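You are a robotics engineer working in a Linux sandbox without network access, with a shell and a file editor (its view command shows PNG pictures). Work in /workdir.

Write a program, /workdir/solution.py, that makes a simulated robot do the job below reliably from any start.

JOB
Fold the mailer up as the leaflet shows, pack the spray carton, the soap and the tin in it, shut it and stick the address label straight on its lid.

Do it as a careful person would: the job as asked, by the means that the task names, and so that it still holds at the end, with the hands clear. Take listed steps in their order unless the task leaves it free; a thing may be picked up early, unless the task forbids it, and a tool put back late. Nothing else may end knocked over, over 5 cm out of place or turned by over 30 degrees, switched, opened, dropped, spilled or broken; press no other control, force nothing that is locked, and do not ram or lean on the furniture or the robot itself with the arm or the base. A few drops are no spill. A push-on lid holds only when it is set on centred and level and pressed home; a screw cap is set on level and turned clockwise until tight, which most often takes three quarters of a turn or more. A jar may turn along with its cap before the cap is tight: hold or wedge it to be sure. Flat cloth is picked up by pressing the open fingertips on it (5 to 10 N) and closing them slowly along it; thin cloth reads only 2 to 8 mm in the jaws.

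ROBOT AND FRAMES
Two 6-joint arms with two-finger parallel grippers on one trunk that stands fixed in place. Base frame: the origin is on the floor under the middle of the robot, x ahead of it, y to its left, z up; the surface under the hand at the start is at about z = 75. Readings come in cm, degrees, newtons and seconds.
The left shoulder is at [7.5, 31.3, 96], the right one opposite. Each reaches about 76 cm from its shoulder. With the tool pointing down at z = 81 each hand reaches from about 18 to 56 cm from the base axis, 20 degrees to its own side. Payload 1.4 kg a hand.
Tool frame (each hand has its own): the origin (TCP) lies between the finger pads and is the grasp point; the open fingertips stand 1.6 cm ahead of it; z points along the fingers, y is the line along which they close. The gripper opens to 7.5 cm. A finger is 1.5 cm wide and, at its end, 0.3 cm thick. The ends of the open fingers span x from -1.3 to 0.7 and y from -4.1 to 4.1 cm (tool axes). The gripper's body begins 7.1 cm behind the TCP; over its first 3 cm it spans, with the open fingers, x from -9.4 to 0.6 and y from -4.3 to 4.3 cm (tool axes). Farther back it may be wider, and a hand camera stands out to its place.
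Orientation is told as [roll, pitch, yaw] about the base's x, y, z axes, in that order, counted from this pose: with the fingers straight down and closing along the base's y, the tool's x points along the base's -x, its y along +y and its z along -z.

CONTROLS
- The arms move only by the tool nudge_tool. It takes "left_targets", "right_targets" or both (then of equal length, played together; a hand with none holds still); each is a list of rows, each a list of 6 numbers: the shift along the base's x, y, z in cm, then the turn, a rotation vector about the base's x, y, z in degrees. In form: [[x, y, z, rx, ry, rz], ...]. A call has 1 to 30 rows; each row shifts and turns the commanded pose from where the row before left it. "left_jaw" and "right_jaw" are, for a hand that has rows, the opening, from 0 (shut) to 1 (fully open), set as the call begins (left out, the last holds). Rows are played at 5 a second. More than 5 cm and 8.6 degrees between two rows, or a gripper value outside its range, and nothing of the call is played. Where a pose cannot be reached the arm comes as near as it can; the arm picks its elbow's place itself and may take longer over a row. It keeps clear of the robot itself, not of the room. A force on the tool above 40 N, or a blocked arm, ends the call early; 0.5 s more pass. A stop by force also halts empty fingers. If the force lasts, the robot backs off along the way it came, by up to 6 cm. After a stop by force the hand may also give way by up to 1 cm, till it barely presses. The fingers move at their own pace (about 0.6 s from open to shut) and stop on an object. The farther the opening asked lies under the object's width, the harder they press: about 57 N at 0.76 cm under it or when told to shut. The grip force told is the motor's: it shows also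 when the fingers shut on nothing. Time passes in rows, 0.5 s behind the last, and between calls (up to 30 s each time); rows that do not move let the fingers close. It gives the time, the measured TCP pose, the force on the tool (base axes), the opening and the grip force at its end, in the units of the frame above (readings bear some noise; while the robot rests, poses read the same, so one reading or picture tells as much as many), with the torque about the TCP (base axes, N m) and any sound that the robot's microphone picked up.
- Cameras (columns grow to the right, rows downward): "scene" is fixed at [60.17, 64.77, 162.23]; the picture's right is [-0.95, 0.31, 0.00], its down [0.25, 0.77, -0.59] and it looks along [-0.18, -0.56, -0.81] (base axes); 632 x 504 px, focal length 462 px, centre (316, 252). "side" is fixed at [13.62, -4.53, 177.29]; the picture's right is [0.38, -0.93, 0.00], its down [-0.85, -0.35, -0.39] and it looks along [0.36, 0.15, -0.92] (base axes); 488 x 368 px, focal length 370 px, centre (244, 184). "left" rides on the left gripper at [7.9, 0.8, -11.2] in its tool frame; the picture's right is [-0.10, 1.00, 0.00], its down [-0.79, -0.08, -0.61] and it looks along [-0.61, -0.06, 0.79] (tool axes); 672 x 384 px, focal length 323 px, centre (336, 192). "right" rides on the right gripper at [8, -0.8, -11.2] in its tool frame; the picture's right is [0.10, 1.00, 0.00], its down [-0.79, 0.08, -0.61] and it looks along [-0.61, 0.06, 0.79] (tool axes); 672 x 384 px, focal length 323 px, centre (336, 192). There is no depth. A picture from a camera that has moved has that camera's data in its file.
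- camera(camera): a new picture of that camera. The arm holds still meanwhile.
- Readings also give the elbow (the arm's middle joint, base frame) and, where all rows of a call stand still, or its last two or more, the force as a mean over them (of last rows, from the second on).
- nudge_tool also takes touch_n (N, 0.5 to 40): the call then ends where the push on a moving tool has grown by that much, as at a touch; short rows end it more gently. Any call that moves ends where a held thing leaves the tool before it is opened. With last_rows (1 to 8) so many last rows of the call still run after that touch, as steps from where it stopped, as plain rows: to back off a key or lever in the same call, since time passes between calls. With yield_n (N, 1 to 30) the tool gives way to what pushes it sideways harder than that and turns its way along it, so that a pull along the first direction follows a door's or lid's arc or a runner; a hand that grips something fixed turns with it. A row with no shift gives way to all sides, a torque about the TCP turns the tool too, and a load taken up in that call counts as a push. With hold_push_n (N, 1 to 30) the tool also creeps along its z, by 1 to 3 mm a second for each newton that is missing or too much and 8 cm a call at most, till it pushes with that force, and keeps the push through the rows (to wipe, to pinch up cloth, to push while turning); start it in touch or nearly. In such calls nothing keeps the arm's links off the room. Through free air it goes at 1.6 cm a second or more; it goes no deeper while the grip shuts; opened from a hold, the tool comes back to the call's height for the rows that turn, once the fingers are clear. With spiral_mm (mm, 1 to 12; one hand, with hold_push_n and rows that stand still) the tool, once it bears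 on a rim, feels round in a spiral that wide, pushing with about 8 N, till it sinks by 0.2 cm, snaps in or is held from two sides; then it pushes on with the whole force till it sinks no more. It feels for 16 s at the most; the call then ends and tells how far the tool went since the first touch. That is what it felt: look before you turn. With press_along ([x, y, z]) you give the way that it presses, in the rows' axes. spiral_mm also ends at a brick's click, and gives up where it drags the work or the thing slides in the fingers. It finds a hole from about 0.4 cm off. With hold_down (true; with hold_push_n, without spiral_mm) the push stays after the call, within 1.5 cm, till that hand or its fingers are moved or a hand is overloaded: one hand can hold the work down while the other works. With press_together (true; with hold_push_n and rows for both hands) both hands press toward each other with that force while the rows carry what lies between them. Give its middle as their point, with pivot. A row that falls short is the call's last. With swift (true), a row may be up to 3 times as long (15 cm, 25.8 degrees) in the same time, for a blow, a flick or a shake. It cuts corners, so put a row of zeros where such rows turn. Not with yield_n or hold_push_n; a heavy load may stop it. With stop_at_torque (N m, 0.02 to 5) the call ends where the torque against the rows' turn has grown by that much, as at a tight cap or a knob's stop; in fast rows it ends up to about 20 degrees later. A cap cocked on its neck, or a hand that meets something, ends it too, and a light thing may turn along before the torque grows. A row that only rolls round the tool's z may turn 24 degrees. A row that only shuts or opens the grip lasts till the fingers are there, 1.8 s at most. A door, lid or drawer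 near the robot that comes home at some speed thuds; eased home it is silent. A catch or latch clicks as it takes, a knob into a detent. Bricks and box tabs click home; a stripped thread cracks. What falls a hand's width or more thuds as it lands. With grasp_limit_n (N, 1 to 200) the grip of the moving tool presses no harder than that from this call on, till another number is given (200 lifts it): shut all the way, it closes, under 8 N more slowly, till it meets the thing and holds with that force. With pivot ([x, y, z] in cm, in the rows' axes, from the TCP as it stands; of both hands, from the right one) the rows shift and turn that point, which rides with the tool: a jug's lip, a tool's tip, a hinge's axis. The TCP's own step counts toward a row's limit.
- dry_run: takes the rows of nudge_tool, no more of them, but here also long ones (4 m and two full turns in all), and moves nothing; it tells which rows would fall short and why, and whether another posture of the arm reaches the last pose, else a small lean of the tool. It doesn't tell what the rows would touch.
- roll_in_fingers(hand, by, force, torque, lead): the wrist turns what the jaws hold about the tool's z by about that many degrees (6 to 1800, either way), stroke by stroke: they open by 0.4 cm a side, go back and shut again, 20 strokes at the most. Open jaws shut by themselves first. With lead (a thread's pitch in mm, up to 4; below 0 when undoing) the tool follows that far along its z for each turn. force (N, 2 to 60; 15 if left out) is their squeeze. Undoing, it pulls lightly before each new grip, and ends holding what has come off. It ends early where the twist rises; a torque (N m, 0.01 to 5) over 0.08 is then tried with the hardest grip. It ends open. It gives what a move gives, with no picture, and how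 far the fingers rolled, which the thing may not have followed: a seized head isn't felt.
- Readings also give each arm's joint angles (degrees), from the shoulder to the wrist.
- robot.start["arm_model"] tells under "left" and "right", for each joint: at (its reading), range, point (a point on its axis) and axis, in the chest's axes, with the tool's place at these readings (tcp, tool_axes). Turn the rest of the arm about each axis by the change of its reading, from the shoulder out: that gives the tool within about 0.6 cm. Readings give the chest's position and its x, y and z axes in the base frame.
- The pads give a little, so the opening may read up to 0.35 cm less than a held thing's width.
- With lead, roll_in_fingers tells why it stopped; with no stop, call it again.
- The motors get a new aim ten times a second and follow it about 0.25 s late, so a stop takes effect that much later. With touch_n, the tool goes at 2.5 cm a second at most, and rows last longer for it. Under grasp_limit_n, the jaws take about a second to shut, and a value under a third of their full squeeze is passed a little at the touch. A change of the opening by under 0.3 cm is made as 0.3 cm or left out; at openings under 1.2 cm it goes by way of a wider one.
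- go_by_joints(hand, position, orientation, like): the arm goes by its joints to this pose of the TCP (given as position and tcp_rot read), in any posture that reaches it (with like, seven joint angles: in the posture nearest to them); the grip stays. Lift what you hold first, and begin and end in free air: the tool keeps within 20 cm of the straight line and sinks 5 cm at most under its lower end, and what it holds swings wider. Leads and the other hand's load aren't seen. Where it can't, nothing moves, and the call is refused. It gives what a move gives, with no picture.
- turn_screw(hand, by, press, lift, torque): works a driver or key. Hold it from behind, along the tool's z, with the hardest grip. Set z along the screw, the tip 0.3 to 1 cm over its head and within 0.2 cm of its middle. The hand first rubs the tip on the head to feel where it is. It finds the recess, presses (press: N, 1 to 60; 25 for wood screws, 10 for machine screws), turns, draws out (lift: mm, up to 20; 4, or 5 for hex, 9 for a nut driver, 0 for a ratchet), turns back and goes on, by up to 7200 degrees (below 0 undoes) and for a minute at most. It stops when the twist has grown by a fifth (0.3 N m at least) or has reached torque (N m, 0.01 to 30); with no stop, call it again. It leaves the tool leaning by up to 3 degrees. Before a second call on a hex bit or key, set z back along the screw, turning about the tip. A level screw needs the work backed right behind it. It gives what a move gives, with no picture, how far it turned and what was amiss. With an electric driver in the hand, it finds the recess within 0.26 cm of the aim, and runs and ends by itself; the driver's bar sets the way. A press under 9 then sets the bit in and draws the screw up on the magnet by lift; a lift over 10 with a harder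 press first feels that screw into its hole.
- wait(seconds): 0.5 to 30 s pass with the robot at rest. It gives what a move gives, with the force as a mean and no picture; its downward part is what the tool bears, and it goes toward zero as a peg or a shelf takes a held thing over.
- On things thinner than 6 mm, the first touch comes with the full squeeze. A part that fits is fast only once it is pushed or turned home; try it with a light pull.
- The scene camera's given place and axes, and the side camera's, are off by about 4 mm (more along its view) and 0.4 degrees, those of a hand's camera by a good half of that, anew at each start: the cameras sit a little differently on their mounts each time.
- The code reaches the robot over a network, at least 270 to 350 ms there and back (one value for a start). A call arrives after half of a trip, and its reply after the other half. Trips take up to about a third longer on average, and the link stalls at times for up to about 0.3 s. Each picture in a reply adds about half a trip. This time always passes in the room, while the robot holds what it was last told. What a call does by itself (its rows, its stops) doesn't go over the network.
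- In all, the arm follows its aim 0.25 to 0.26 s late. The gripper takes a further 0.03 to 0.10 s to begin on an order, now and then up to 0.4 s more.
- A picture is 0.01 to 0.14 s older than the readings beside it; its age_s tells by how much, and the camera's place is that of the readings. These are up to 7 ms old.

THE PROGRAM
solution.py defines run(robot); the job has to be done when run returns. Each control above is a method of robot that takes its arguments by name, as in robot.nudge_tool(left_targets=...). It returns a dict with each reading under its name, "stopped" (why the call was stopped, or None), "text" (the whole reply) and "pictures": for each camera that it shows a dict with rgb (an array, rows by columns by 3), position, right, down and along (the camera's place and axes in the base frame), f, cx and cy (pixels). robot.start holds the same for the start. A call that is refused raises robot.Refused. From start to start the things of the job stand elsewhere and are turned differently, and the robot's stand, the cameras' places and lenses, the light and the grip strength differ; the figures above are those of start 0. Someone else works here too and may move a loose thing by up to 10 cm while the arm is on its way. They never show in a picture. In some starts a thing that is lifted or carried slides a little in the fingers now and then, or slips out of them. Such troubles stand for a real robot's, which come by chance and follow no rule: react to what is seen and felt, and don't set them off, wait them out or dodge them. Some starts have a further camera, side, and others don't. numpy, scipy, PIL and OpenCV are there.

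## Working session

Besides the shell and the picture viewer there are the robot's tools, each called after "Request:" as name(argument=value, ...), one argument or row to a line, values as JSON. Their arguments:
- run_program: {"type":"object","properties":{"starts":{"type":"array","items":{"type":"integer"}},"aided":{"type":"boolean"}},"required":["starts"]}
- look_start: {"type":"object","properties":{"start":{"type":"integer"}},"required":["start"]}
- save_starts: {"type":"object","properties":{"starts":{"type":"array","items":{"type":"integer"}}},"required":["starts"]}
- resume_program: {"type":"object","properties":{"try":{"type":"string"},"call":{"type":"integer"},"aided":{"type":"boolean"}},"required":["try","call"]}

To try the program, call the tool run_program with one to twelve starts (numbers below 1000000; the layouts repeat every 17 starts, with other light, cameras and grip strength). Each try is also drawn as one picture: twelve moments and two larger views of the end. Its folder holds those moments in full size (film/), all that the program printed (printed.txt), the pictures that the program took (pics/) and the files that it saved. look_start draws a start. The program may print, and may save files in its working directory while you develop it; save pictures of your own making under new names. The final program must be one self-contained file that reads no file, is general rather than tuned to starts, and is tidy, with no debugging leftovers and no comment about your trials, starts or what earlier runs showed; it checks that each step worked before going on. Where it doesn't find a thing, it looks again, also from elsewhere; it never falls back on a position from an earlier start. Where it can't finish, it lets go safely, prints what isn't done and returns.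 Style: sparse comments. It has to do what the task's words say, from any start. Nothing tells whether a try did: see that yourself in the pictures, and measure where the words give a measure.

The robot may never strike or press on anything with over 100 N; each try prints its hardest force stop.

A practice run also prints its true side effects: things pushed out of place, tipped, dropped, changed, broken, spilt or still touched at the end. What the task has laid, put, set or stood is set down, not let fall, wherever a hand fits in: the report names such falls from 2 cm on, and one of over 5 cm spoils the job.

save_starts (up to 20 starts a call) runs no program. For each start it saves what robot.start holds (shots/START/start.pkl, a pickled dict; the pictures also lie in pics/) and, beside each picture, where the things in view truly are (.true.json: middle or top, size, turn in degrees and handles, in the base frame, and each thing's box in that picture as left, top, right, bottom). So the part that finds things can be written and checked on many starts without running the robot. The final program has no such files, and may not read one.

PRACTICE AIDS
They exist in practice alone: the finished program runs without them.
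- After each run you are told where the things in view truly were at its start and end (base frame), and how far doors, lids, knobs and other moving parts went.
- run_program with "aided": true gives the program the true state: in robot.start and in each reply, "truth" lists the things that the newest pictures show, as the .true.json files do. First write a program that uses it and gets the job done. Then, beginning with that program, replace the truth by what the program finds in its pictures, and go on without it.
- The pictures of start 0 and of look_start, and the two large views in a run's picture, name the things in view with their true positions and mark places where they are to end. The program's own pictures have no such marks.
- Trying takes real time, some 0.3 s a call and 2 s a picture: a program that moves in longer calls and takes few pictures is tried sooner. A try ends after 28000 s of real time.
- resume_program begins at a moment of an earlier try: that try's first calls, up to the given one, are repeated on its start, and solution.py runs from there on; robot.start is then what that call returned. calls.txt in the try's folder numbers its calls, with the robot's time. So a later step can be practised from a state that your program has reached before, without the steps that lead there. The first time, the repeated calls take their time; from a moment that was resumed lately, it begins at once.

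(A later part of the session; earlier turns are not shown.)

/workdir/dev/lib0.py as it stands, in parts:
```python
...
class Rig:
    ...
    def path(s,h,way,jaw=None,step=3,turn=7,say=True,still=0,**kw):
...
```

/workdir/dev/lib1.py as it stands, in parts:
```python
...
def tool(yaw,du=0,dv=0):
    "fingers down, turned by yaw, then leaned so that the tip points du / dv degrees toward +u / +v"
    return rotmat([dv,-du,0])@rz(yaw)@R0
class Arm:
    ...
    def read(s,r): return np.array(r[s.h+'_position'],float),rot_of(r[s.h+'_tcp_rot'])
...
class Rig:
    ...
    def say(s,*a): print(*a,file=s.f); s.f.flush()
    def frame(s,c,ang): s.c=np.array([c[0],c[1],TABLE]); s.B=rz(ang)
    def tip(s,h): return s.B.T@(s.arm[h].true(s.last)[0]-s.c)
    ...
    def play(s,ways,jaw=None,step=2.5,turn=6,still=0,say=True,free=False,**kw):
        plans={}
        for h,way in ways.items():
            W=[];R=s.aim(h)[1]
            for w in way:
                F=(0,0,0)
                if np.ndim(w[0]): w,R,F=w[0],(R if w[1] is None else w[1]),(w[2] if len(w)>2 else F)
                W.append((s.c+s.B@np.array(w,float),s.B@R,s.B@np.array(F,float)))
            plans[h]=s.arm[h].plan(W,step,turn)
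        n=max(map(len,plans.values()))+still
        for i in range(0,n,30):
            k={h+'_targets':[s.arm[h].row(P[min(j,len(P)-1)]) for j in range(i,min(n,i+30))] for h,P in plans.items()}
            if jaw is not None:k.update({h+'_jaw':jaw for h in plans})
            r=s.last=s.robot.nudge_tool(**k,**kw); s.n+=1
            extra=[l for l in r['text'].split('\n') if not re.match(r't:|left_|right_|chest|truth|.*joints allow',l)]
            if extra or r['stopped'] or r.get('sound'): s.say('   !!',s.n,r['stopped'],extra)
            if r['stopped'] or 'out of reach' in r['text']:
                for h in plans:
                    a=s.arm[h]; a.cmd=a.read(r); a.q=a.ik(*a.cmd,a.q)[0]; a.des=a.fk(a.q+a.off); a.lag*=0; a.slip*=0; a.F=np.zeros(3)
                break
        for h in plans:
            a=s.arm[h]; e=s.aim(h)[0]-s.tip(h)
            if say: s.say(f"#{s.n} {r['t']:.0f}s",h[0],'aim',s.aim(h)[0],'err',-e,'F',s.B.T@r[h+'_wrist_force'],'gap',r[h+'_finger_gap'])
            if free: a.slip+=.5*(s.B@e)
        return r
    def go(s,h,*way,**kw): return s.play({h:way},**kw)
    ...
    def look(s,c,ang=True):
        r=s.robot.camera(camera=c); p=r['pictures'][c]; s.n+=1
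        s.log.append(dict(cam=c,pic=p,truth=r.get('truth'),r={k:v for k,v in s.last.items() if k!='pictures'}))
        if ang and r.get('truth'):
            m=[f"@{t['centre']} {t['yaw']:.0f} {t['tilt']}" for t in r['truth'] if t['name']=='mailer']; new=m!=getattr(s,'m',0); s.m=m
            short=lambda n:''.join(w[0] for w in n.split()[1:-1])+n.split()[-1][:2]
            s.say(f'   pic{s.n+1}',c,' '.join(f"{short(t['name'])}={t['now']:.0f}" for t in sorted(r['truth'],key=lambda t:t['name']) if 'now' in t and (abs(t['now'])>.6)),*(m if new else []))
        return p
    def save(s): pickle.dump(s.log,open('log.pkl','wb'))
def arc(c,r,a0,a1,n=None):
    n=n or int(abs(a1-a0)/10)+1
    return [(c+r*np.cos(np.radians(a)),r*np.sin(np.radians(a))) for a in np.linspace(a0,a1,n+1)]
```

```bash
cd /workdir; cat $(ls -dt runs/*|head -1)/o.txt; python3 dev/mont.py last 3 0.5
```

```text
#3 9s l aim [4.5 1.  0. ] err [-0.14  0.13 -0.21] F [-1.88  0.93 17.8 ] gap 0.0
-- wedge 3
   pic6 right  @[40.2, 9.3, 75.1] -89 0
#7 14s r aim [-13.8  -3.5   0. ] err [-0.26 -0.21  0.28] F [-1.24 -2.28  5.5 ] gap 0.0
#8 16s r aim [-12.6   -3.5    0.28] err [-0.27 -0.32  0.05] F [-7.55 -2.67  3.  ] gap 0.0
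   pic10 right 
#10 18s r aim [-12.87  -3.5    0.28] err [-0.05 -0.18  0.15] F [-0.55  2.81 -1.6 ] gap 0.0
      
#11 19s r aim [-12.85  -3.5    0.43] err [-0.02 -0.16  0.22] F [-2.27  1.54 -3.  ] gap 0.0
      fwa=1.3
#12 20s r aim [-12.84  -3.5    0.58] err [-0.02 -0.22  0.18] F [-2.78  1.45 -2.1 ] gap 0.0
      fwa=2.3
#13 21s r aim [-12.82  -3.5    0.78] err [-0.03 -0.23  0.11] F [-3.48  1.36 -2.8 ] gap 0.0
      fwa=2.8
#14 22s r aim [-12.79  -3.5    1.08] err [ 1.38 -0.23  0.69] F [-0.73 -1.99 -1.6 ] gap 0.0
      fwa=1.1
#15 23s r aim [-12.75  -3.5    1.48] err [ 1.46 -0.04  0.61] F [ 0.79 -0.41 -1.  ] gap 0.0
      fwa=1.1
#16 24s r aim [-12.69  -3.5    2.08] err [1.47 0.06 0.64] F [ 0.19 -0.8  -2.4 ] gap 0.0
      fwa=1.1
   pic18 right fwa=1
-- wedge 6
   pic21 right fwa=1
#22 31s r aim [-13.8  -3.5   0. ] err [-0.06 -0.11  0.24] F [-0.95 -2.58  6.1 ] gap 0.0
#23 33s r aim [-12.6   -3.5    0.24] err [ 0.1  -0.41  0.13] F [-9.55 -3.03  3.7 ] gap 0.0
   pic25 right fwa=1 @[40.4, 9.2, 75.1] -88 0
#25 35s r aim [-12.5   -3.5    0.24] err [-0.04 -0.37  0.14] F [-8.47 -3.75  2.9 ] gap 0.0
      fwa=0.8 lowa=0.3
#26 36s r aim [-12.48  -3.5    0.39] err [-0.03 -0.33  0.08] F [-4.81 -0.42 -3.2 ] gap 0.0
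      fwa=0.7 lowa=0.3
#27 37s r aim [-12.47  -3.5    0.54] err [-0.03 -0.35  0.1 ] F [-6.18  1.01 -3.  ] gap 0.0
      fwa=1.9 lowa=0.3
#28 38s r aim [-12.45  -3.5    0.74] err [-0.02 -0.35  0.04] F [-6.18  1.01 -2.5 ] gap 0.0
      fwa=3.2 lowa=0.3
#29 39s r aim [-12.42  -3.5    1.04] err [-0.04 -0.37 -0.09] F [-6.2   0.21 -1.8 ] gap 0.0
      fwa=4.7 lowa=0.3
#30 40s r aim [-12.38  -3.5    1.44] err [ 0.   -0.39 -0.13] F [-5.41  5.3  -3.6 ] gap 0.0
      fwa=7.4 lowa=0.3
#31 41s r aim [-12.32  -3.5    2.04] err [-0.02 -0.42 -0.23] F [-7.92 -1.16 -3.2 ] gap 0.0
      bwa=0.6 fwa=10.1 lowa=0.3
   pic33 right fwa=10 @[40.4, 9.2, 75.2] -88 1
-- pad 3
   pic36 right  @[40.4, 9.2, 75.1] -88 0
#37 48s r aim [-10.09  -3.5    0.52] err [-0.08 -0.22  0.11] F [-0.9  -0.08  6.1 ] gap 7.48
#38 51s r aim [-8.89 -3.5   0.63] err [ 0.31 -0.49  0.11] F [-6.78 -4.58  1.9 ] gap 7.51
   pic40 right 
#40 52s r aim [-8.58 -3.5   0.63] err [-0.02 -0.48  0.06] F [-5.38 -4.71  1.4 ] gap 7.51
      lowa=0.4
#41 54s r aim [-8.56 -3.5   0.78] err [-0.   -0.44  0.  ] F [-2.91 -0.55 -1.  ] gap 7.51
      lowa=0.4
#42 55s r aim [-8.55 -3.5   0.93] err [ 0.03 -0.41  0.  ] F [-3.   -0.25 -2.9 ] gap 7.51
      fwa=1.1 lowa=0.4
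#43 56s r aim [-8.53 -3.5   1.13] err [ 0.01 -0.43 -0.06] F [-4.63 -1.42 -3.1 ] gap 7.51
      fwa=2.3 lowa=0.4
#44 57s r aim [-8.5  -3.5   1.43] err [-0.02 -0.42 -0.12] F [-3.01 -0.35 -2.7 ] gap 7.51
      fwa=4.0 lowa=0.4
#45 58s r aim [-8.46 -3.5   1.83] err [ 0.88 -0.24  0.21] F [ 0.25  2.9  -2.6 ] gap 7.51
      fwa=0.5 lowa=0.4
#46 59s r aim [-8.4  -3.5   2.43] err [1.42 0.24 0.59] F [-0.98  0.92 -2.8 ] gap 7.51
      fwa=0.5 lowa=0.4
   pic48 right 
-- pad 6
   pic51 right 
#52 66s r aim [-10.09  -3.5    0.52] err [-0.05 -0.27  0.09] F [-0.93 -1.78  5.1 ] gap 7.48
#53 68s r aim [-8.89 -3.5   0.61] err [ 0.44 -0.46  0.1 ] F [-10.58  -4.32   3.3 ] gap 7.51
   pic55 right 
#55 70s r aim [-8.45 -3.5   0.61] err [-0.01 -0.46  0.05] F [-8.48 -4.55  1.4 ] gap 7.51
      fwa=0.5 lowa=0.3
#56 71s r aim [-8.43 -3.5   0.76] err [ 0.01 -0.46  0.02] F [-9.3  -5.44 -1.2 ] gap 7.51
      fwa=0.8 lowa=0.3
#57 72s r aim [-8.42 -3.5   0.91] err [ 0.02 -0.45 -0.05] F [-6.95 -2.58 -2.4 ] gap 7.51
      fwa=0.9 lowa=0.3
#58 73s r aim [-8.4  -3.5   1.11] err [ 0.01 -0.44 -0.13] F [-5.2  -0.21 -3.1 ] gap 7.51
      fwa=1.8 lowa=0.3
#59 74s r aim [-8.37 -3.5   1.41] err [-0.   -0.43 -0.12] F [-2.63  3.85 -4.2 ] gap 7.51
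      fwa=4.2 lowa=0.3
#60 75s r aim [-8.33 -3.5   1.81] err [ 0.   -0.46 -0.09] F [-5.49  0.9  -3.5 ] gap 7.51
      fwa=7.7 lowa=0.3
#61 76s r aim [-8.27 -3.5   2.41] err [-0.03 -0.46 -0.28] F [-5.71 -0.3  -4.1 ] gap 7.51
      bwa=0.6 fwa=9.9 lowa=0.3
   pic63 right fwa=10 @[40.5, 9.2, 75.2] -88 1
-- nose 3
   pic66 right  @[40.5, 9.2, 75.1] -88 0
   !! 67 None ["right hand out of reach, approached as far as the arm can: row 4 (row 4: the arm would meet the robot's body; short by 0.3 cm and 0.0 degrees)"]
#67 86s r aim [-14.54  -3.69   0.18] err [-0. -0. -0.] F [-1.23 -1.58  1.8 ] gap 0.0
   !! 68 None ["right hand out of reach, approached as far as the arm can: row 1 (row 1: the arm would meet the robot's body; short by 1.1 cm and 1.0 degrees)"]
#68 87s r aim [-14.54  -3.69   0.19] err [-0. -0. -0.] F [-1.52 -1.27  3.2 ] gap 0.0
   pic70 right 
   !! 70 None ["right hand out of reach, approached as far as the arm can: row 1 (row 1: the arm would meet the robot's body; short by 0.8 cm and 1.0 degrees)"]
#70 89s r aim [-14.54  -3.69   0.18] err [-0. -0. -0.] F [-1.12 -0.88  2.4 ] gap 0.0
      lowa=0.3
   !! 71 None ["right hand out of reach, approached as far as the arm can: row 1 (row 1: the arm would meet the robot's body; short by 0.7 cm and 1.0 degrees)"]
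#71 90s r aim [-14.54  -3.69   0.18] err [-0. -0. -0.] F [-1.43 -1.48  2.  ] gap 0.0
      lowa=0.3
#72 91s r aim [-14.51  -3.5    0.48] err [ 1.04  0.15 -0.18] F [-2.07 -4.16  0.4 ] gap 0.0
      lowa=0.3
#73 92s r aim [-14.49  -3.5    0.68] err [1.41 0.41 0.  ] F [ 2.05  2.56 -1.2 ] gap 0.0
      lowa=0.3
#74 94s r aim [-14.46  -3.5    0.98] err [ 1.62  0.25 -0.26] F [ 0.74  2.39 -1.3 ] gap 0.0
      lowa=0.3
#75 95s r aim [-14.42  -3.5    1.38] err [ 1.76 -0.03 -0.37] F [-0.81 -0.59 -2.  ] gap 0.0
      lowa=0.3
#76 96s r aim [-14.36  -3.5    1.98] err [ 1.68 -0.15 -0.45] F [-1.32 -0.88 -2.2 ] gap 0.0
      lowa=0.3
   pic78 right 
-- nose 6
   pic81 right 
   !! 82 None ["right hand out of reach, approached as far as the arm can: row 3 (row 3: the arm would meet the robot's body; short by 0.4 cm and 0.0 degrees)"]
#82 102s r aim [-14.33  -4.29   0.16] err [-0. -0. -0.] F [-2.57 -3.76  3.4 ] gap 0.0
#83 104s r aim [-13.1   -3.5    0.16] err [ 0.2  -0.99 -0.09] F [-9.23 -1.74  5.8 ] gap 0.0
   pic85 right 
#85 106s r aim [-12.9   -3.5    0.16] err [-0.06 -0.95 -0.07] F [-6.64 -1.98  5.6 ] gap 0.0
      lowa=0.3
#86 107s r aim [-12.88  -3.5    0.31] err [ 0.01 -0.97 -0.13] F [-7.85 -2.66  0.9 ] gap 0.0
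      lowa=0.3
#87 108s r aim [-12.87  -3.5    0.46] err [ 0.02 -0.96 -0.23] F [-6.61 -0.28 -0.5 ] gap 0.0
      lowa=0.3
#88 109s r aim [-12.85  -3.5    0.66] err [-0.02 -0.93 -0.43] F [-5.68  1.   -0.5 ] gap 0.0
      lowa=0.3
#89 110s r aim [-12.82  -3.5    0.96] err [-0.04 -0.94 -0.71] F [-6.22 -0.99 -1.6 ] gap 0.0
      lowa=0.3
#90 112s r aim [-12.78  -3.5    1.36] err [-0.09 -0.93 -0.83] F [-5.28  1.09 -2.5 ] gap 0.0
      fwa=2.1 lowa=0.3
#91 113s r aim [-12.72  -3.5    1.96] err [ 2.95 -0.25 -0.5 ] F [ 1.09 -0.32 -1.7 ] gap 0.0
      fwa=0.7 lowa=0.3
   pic93 right fwa=1 @[40.5, 9.1, 75.1] -88 0
/workdir/runs/016_start3 18
```

```bash
cd /workdir; python3 - <<'EOF'
import re
s=open('dev/lib1.py').read()
s=s.replace("""'gap',r[h+'_finger_gap'])""","""'gap',r[h+'_finger_gap'],'|',angs(r))""")
s+='''
def angs(r):
    short=lambda n:''.join(w[0] for w in n.split()[1:-1])+n.split()[-1][:2]
    return ' '.join(f"{short(t['name'])}={t['now']:.0f}" for t in sorted(r.get('truth') or [],key=lambda t:t['name']) if 'now' in t and abs(t['now'])>.9)
'''
open('dev/lib1.py','w').write(s)
EOF
cat > dev/e10.py <<'EOF'
import sys; sys.path.insert(0,'/workdir/dev')
from lib1 import *
def run(robot):
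    g=Rig(robot); T={t['name']:t for t in robot.start['truth']}
    g.frame(T['mailer']['centre'],T['mailer']['yaw']+90)
    V=-3.5
    g.play({'left':[((4.5,5,10),tool(-20,0,-42))],'right':[((-13.8,V,10),tool(90,10,0))]},jaw=0,free=True,say=False)
    g.go('left',(4.5,1,2),step=1.5,free=True,say=False); g.go('left',(4.5,1,0),((4.5,1,0),None,(0,0,-16)),step=.7)
    g.look('right')
    g.go('right',(-13.8,V,1.2),step=1.5,free=True,say=False);  g.go('right',((-13.8,V,0),None,(0,0,-2)),step=.4)
    z=g.tip('right')[2]
    g.go('right',((-12.6,V,z),None,(8,0,-2)),step=.3,still=2)
    u=g.tip('right')[0]
    g.go('right',((u,V,z),None,(7,0,0)))
    for a in(2,5,10,15,20,25,30,35,40,45):
        t=np.radians(a)
        g.go('right',((u+6.9*(1-np.cos(t)),V,z+6.9*np.sin(t)-max(0,a-25)*.04),tool(90,10+max(0,a-10)*.6,0),(7 if a<32 else 5,0,0)),step=.2)
    g.look('right')
    def sweep(a0,a1,r=5):
        return [((u,V-1,zz+.3),tool(90,float(np.interp(a,[60,90,180],[30,25,0])),float(np.interp(a,[60,130],[0,25])))) for (u,zz),a in zip(arc(-5.64,r,180-a0,180-a1,5),np.linspace(a0,a1,6))]
    prev=55
    for a in(60,85,110,130,150,170):
        g.go('right',*sweep(prev,a),step=1); g.look('right')
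        g.go('right',*sweep(a,15),step=1.5); prev=15
    g.last=robot.wait(seconds=20); g.look('right'); g.look('scene')
    g.save()
EOF
cp dev/e10.py solution.py
```

```text
(no output)
```

Request:
run_program(
  starts=[3],
  aided=true,
)

```text
start 3: the program ran to its end; ended at 95 s after 40 calls; force stops 0; side effects: order box is still touched; picture: runs/017_start3/film.png
truly, at the start (base frame, cm): mailer middle [40.2, 9.3, 75.1], turned -89.0 degrees; spray carton middle [42.0, 47.9, 75.9], turned -149.0 degrees; mailer inside top [40.6, 9.3, 75.3], turned -89.0 degrees; soap middle [31.4, -19.2, 75.8], turned 57.0 degrees; tin middle [29.3, 31.5, 75.8], turned 24.0 degrees; address label middle [54.8, -23.6, 82.5], turned -67.0 degrees; mailer left front ear middle [30.9, 21.1, 75.1], turned to -0.0 degrees (shut 90.0, open 0.0); mailer right front ear middle [31.5, -2.9, 75.1], turned to -0.0 degrees (shut 90.0, open 0.0); mailer left outer wall middle [39.9, 22.6, 75.1], turned to -0.0 degrees (shut 90.0, open 0.0); mailer left wall top middle [39.8, 26.3, 75.1], turned to 0.0 degrees (shut 90.0, open 0.0); mailer left inner wall middle [39.7, 30.1, 75.1], turned to 0.0 degrees (shut 90.0, open 0.0); mailer front wall middle [31.1, 9.1, 75.1], turned to 0.0 degrees (shut 90.0, open 0.0); mailer right wall top middle [40.6, -7.8, 75.1], turned to 0.0 degrees (shut 90.0, open 0.0); mailer right outer wall middle [40.5, -4.0, 75.1], turned to -0.0 degrees (shut 90.0, open 0.0); mailer right inner wall middle [40.6, -11.5, 75.1], turned to 0.0 degrees (shut 90.0, open 0.0); mailer left back ear middle [48.9, 21.5, 75.1], turned to 0.0 degrees (shut 90.0, open 0.0)
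truly, at the end (base frame, cm): mailer middle [40.4, 9.2, 75.1], turned -88.0 degrees; spray carton middle [42.0, 47.9, 75.9], turned -149.0 degrees; mailer inside top [40.8, 9.2, 75.3], turned -88.0 degrees; soap middle [31.4, -19.2, 75.8], turned 57.0 degrees; tin middle [29.3, 31.5, 75.8], turned 24.0 degrees; address label middle [54.8, -23.6, 82.5], turned -67.0 degrees; mailer back wall middle [49.5, 9.5, 75.1], turned to 0.0 degrees (shut 90.0, open 0.0); mailer front wall middle [31.4, 8.8, 75.2], turned to -0.0 degrees (shut 90.0, open 0.0); mailer right front ear middle [32.0, -3.2, 75.2], turned to 0.0 degrees (shut 90.0, open 0.0); mailer left back ear middle [48.9, 21.5, 75.2], turned to 0.0 degrees (shut 90.0, open 0.0); mailer left outer wall middle [39.9, 22.5, 75.2], turned to 0.1 degrees (shut 90.0, open 0.0); mailer lid middle [58.5, 9.9, 75.2], turned to 0.1 degrees (shut 90.0, open 0.0); mailer right outer wall middle [41.0, -4.1, 75.2], turned to 0.1 degrees (shut 90.0, open 0.0); mailer right back ear middle [49.9, -2.5, 75.2], turned to 0.1 degrees (shut 90.0, open 0.0); mailer left wall top middle [39.7, 26.2, 75.2], turned to -0.0 degrees (shut 90.0, open 0.0); mailer left lid wing middle [58.0, 21.1, 75.2], turned to -0.0 degrees (shut 90.0, open 0.0)
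truly, parts that move: mailer left front ear turns from 90 (shut) to 0 (open) degrees: -0 at the start, -0 to -0 on the way, -0 at the end; mailer right front ear turns from 90 (shut) to 0 (open) degrees: -0 at the start, -0 to -0 on the way, 0 at the end; mailer left outer wall turns from 90 (shut) to 0 (open) degrees: -0 at the start, -0 to 0.3 on the way, 0.1 at the end; mailer left wall top turns from 90 (shut) to 0 (open) degrees: 0 at the start, 0 to 0 on the way, -0 at the end; mailer left inner wall turns from 90 (shut) to 0 (open) degrees: 0 at the start, 0 to 0 on the way, 0 at the end; mailer front wall turns from 90 (shut) to 0 (open) degrees: 0 at the start, 0 to 4.2 on the way, -0 at the end; mailer right wall top turns from 90 (shut) to 0 (open) degrees: 0 at the start, 0 to 0 on the way, -0 at the end; mailer right outer wall turns from 90 (shut) to 0 (open) degrees: -0 at the start, -0 to 0.2 on the way, 0.1 at the end
```

```bash
cd /workdir; cat $(ls -dt runs/*|head -1)/o.txt; python3 dev/mont.py last 4 0.5
```

```text
#3 9s l aim [4.5 1.  0. ] err [-0.07  0.13 -0.23] F [-2.69  0.85 17.6 ] gap 0.0 | 
   pic5 right  @[40.2, 9.3, 75.1] -89 0
#6 13s r aim [-13.8  -3.5   0. ] err [-0.21 -0.18  0.27] F [-2.43 -1.96  6.  ] gap 0.0 | 
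#7 15s r aim [-12.6   -3.5    0.27] err [ 0.05 -0.65  0.09] F [-10.34  -2.12   1.6 ] gap 0.0 | 
#8 16s r aim [-12.55  -3.5    0.27] err [-0.02 -0.62  0.15] F [-8.33 -1.65  0.4 ] gap 0.0 | 
#9 18s r aim [-12.55  -3.5    0.51] err [ 0.06 -0.6   0.24] F [-4.86  2.49 -3.5 ] gap 0.0 | fwa=2
#10 19s r aim [-12.53  -3.5    0.87] err [ 0.07 -0.62  0.13] F [-7.    0.32 -2.7 ] gap 0.0 | fwa=4
#11 21s r aim [-12.45  -3.5    1.47] err [ 3.5  -0.27  1.34] F [-2.84 -2.45 -1.3 ] gap 0.0 | 
#12 23s r aim [-12.32  -3.5    2.06] err [3.81 0.21 1.58] F [ 2.69  5.25 -0.3 ] gap 0.0 | 
#13 25s r aim [-12.14  -3.5    2.63] err [3.7  0.24 1.72] F [ 0.86  3.29 -0.7 ] gap 0.0 | 
#14 26s r aim [-11.91  -3.5    3.19] err [3.49 0.15 1.84] F [ 2.27  3.96 -1.3 ] gap 0.0 | 
#15 28s r aim [-11.63  -3.5    3.52] err [3.26 0.15 1.79] F [ 2.06  3.46 -0.1 ] gap 0.0 | 
#16 29s r aim [-11.3   -3.5    3.83] err [2.3  0.   1.34] F [ 1.07  3.78 -0.4 ] gap 0.0 | 
#17 31s r aim [-10.94  -3.5    4.11] err [2.11 0.01 1.45] F [ 1.16  3.38 -0.1 ] gap 0.0 | 
#18 32s r aim [-10.53  -3.5    4.35] err [ 2.09 -0.04  1.52] F [ 0.96  3.68 -0.8 ] gap 0.0 | 
   pic20 right  @[40.4, 9.2, 75.1] -88 0
#20 35s r aim [-8.14 -4.5   4.63] err [ 0.1  -0.06  0.32] F [-1.46 -3.18 -0.6 ] gap 0.0 | 
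   pic22 right 
#22 38s r aim [-10.47  -4.5    1.59] err [-0.18 -0.1  -0.06] F [ 0.56 -2.51  2.7 ] gap 0.0 | 
#23 41s r aim [-6.08 -4.5   5.28] err [0.13 0.09 0.32] F [ 1.17  4.08 -0.7 ] gap 0.0 | 
   pic25 right 
#25 44s r aim [-10.47  -4.5    1.59] err [-0.11 -0.28 -0.13] F [ 0.76  3.29 -0.2 ] gap 0.0 | 
#26 47s r aim [-3.93 -4.5   5.  ] err [0.08 0.01 0.33] F [ 1.65  2.77 -0.4 ] gap 0.0 | 
   pic28 right 
#28 50s r aim [-10.47  -4.5    1.59] err [-0.12 -0.13  0.08] F [ 1.09 -0.42  1.6 ] gap 0.0 | 
#29 54s r aim [-2.43 -4.5   4.13] err [ 0.18 -0.18  0.04] F [-1.82 -0.87  1.4 ] gap 0.0 | 
   pic31 right 
#31 57s r aim [-10.47  -4.5    1.59] err [ 0.02  0.01 -0.05] F [ 0.1 -0.2  1.7] gap 0.0 | 
#32 61s r aim [-1.31 -4.5   2.8 ] err [-0.02 -0.25 -0.19] F [-3.66 -3.54  0.5 ] gap 0.0 | 
   pic34 right 
#34 65s r aim [-10.47  -4.5    1.59] err [ 0.03 -0.08 -0.02] F [0.11 0.5  2.8 ] gap 0.0 | 
#35 69s r aim [-0.72 -4.5   1.17] err [-0.1  -0.37 -0.06] F [-5.85 -3.1   1.1 ] gap 0.0 | 
   pic37 right 
#37 73s r aim [-10.47  -4.5    1.59] err [-0.09  0.16  0.01] F [ 0.9  -0.02  1.3 ] gap 0.0 | 
   pic39 right 
   pic40 scene 
/workdir/runs/017_start3 10
```

```bash
cd /workdir; cat > dev/e11.py <<'EOF'
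import sys; sys.path.insert(0,'/workdir/dev')
from lib1 import *
import itertools,random
def now(r,n): return [t['now'] for t in r['truth'] if t['name']==n][0]
def run(robot):
    g=Rig(robot); T={t['name']:t for t in robot.start['truth']}
    g.frame(T['mailer']['centre'],T['mailer']['yaw']+90)
    V=-3.
    g.play({'left':[((3,5,10),tool(-20,0,-42))],'right':[((-13.8,V,10),tool(90,10,0))]},jaw=0,free=True,say=False)
    g.go('left',(3,-1,2),step=1.5,free=True,say=False); g.go('left',(3,-1,0),((3,-1,0),None,(0,0,-22)),step=.7)
    g.look('right')
    L=list(itertools.product((0,1),(-4,6,16,26),(5,9,13),(2,6))); random.Random(1).shuffle(L)
    for jaw,tilt,F,dn in L:
        if jaw and tilt<0: tilt=3
        m=[t for t in g.last['truth'] if t['name']=='mailer front wall'][0]
        e=(g.B.T@(np.array(m['centre'])-g.c))[0]-3.43
        R=tool(90,tilt,0); o=R@np.array([0,3.75*jaw,0]); o=o if o[0]>0 else -o
        g.go('right',(o+(e-1.3,V,1.5),R),jaw=jaw,say=False,free=True); a0=now(g.last,'mailer front wall')
        g.go('right',(o+(e-1.1,V,0),None,(0,0,-dn)),step=.4,say=False)
        z0=g.tip('right')[2]
        g.go('right',((o[0]+e-.1,V,z0),None,(F,0,-dn)),step=.3,still=2,say=False)
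        u,_,z=g.tip('right'); f=g.B.T@g.last['right_wrist_force']
        g.go('right',((u,V,z0),None,(F,0,0)),((u+.05,V,z0+.8),None,(F,0,0)),step=.1,say=False); a1=now(g.last,'mailer front wall'); p1=g.tip('right')
        g.go('right',((u+.2,V,z0+1.8),None,(F,0,0)),step=.2,say=False); a2=now(g.last,'mailer front wall'); p2=g.tip('right')
        g.say(f"jaw {jaw} tilt {tilt:3} F {F:2} dn {dn} a0 {a0:.1f} z0 {z0-o[2]:.2f} seat {u-o[0]-e:.2f} {z-z0:.2f} f {f[0]:.0f} {f[2]:.0f} | {a1:.1f} dz {p1[2]-z:.2f} du {p1[0]-u:.2f} | {a2:.1f} dz {p2[2]-z:.2f} du {p2[0]-u:.2f}",'OK' if a2>5 else '')
        g.go('right',(u-1,V,z+2.2),say=False)
    g.save()
EOF
cp dev/e11.py solution.py
```

```text
(no output)
```

Request:
run_program(
  starts=[3],
  aided=true,
)

```text
start 3: the program ran to its end; ended at 730 s after 310 calls; force stops 2, the hardest at 40 N; side effects: none; picture: runs/018_start3/film.png
truly, at the start (base frame, cm): mailer middle [40.2, 9.3, 75.1], turned -89.0 degrees; spray carton middle [42.0, 47.9, 75.9], turned -149.0 degrees; mailer inside top [40.6, 9.3, 75.3], turned -89.0 degrees; soap middle [31.4, -19.2, 75.8], turned 57.0 degrees; tin middle [29.3, 31.5, 75.8], turned 24.0 degrees; address label middle [54.8, -23.6, 82.5], turned -67.0 degrees; mailer left front ear middle [30.9, 21.1, 75.1], turned to -0.0 degrees (shut 90.0, open 0.0); mailer right front ear middle [31.5, -2.9, 75.1], turned to -0.0 degrees (shut 90.0, open 0.0); mailer left outer wall middle [39.9, 22.6, 75.1], turned to -0.0 degrees (shut 90.0, open 0.0); mailer left wall top middle [39.8, 26.3, 75.1], turned to 0.0 degrees (shut 90.0, open 0.0); mailer left inner wall middle [39.7, 30.1, 75.1], turned to 0.0 degrees (shut 90.0, open 0.0); mailer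 front wall middle [31.1, 9.1, 75.1], turned to 0.0 degrees (shut 90.0, open 0.0); mailer right wall top middle [40.6, -7.8, 75.1], turned to 0.0 degrees (shut 90.0, open 0.0); mailer right outer wall middle [40.5, -4.0, 75.1], turned to -0.0 degrees (shut 90.0, open 0.0); mailer right inner wall middle [40.6, -11.5, 75.1], turned to 0.0 degrees (shut 90.0, open 0.0); mailer left back ear middle [48.9, 21.5, 75.1], turned to 0.0 degrees (shut 90.0, open 0.0)
truly, at the end (base frame, cm): mailer middle [40.1, 9.6, 75.2], turned -90.0 degrees; spray carton middle [42.0, 47.9, 75.9], turned -149.0 degrees; mailer inside top [40.5, 9.6, 75.3], turned -90.0 degrees; soap middle [31.4, -19.2, 75.8], turned 57.0 degrees; tin middle [29.3, 31.5, 75.8], turned 24.0 degrees; address label middle [54.8, -23.6, 82.5], turned -67.0 degrees; mailer back wall middle [49.2, 9.6, 75.1], turned to 0.0 degrees (shut 90.0, open 0.0); mailer front wall middle [31.0, 9.6, 75.2], turned to -0.0 degrees (shut 90.0, open 0.0); mailer right front ear middle [31.1, -2.4, 75.2], turned to 0.8 degrees (shut 90.0, open 0.0); mailer right outer wall middle [40.1, -3.7, 75.2], turned to 0.0 degrees (shut 90.0, open 0.0); mailer right back ear middle [49.1, -2.4, 75.2], turned to 0.4 degrees (shut 90.0, open 0.0); mailer left back ear middle [49.1, 21.6, 75.2], turned to 0.4 degrees (shut 90.0, open 0.0); mailer left outer wall middle [40.1, 22.9, 75.2], turned to 0.0 degrees (shut 90.0, open 0.0); mailer lid middle [58.2, 9.6, 75.2], turned to 0.0 degrees (shut 90.0, open 0.0); mailer right wall top middle [40.1, -7.5, 75.2], turned to 0.0 degrees (shut 90.0, open 0.0); mailer left front ear middle [31.2, 21.6, 75.2], turned to 0.7 degrees (shut 90.0, open 0.0)
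truly, parts that move: mailer left front ear turns from 90 (shut) to 0 (open) degrees: -0 at the start, -0 to 0.7 on the way, 0.7 at the end; mailer right front ear turns from 90 (shut) to 0 (open) degrees: -0 at the start, -0 to 1.3 on the way, 0.8 at the end; mailer left outer wall turns from 90 (shut) to 0 (open) degrees: -0 at the start, -0 to 0.3 on the way, 0 at the end; mailer left wall top turns from 90 (shut) to 0 (open) degrees: 0 at the start, -0.1 to 0 on the way, -0.1 at the end; mailer left inner wall turns from 90 (shut) to 0 (open) degrees: 0 at the start, 0 to 0 on the way, 0 at the end; mailer front wall turns from 90 (shut) to 0 (open) degrees: 0 at the start, -0.5 to 8.3 on the way, -0 at the end; mailer right wall top turns from 90 (shut) to 0 (open) degrees: 0 at the start, -0.1 to 0 on the way, 0 at the end; mailer right outer wall turns from 90 (shut) to 0 (open) degrees: -0 at the start, -0 to 0.3 on the way, 0 at the end
```

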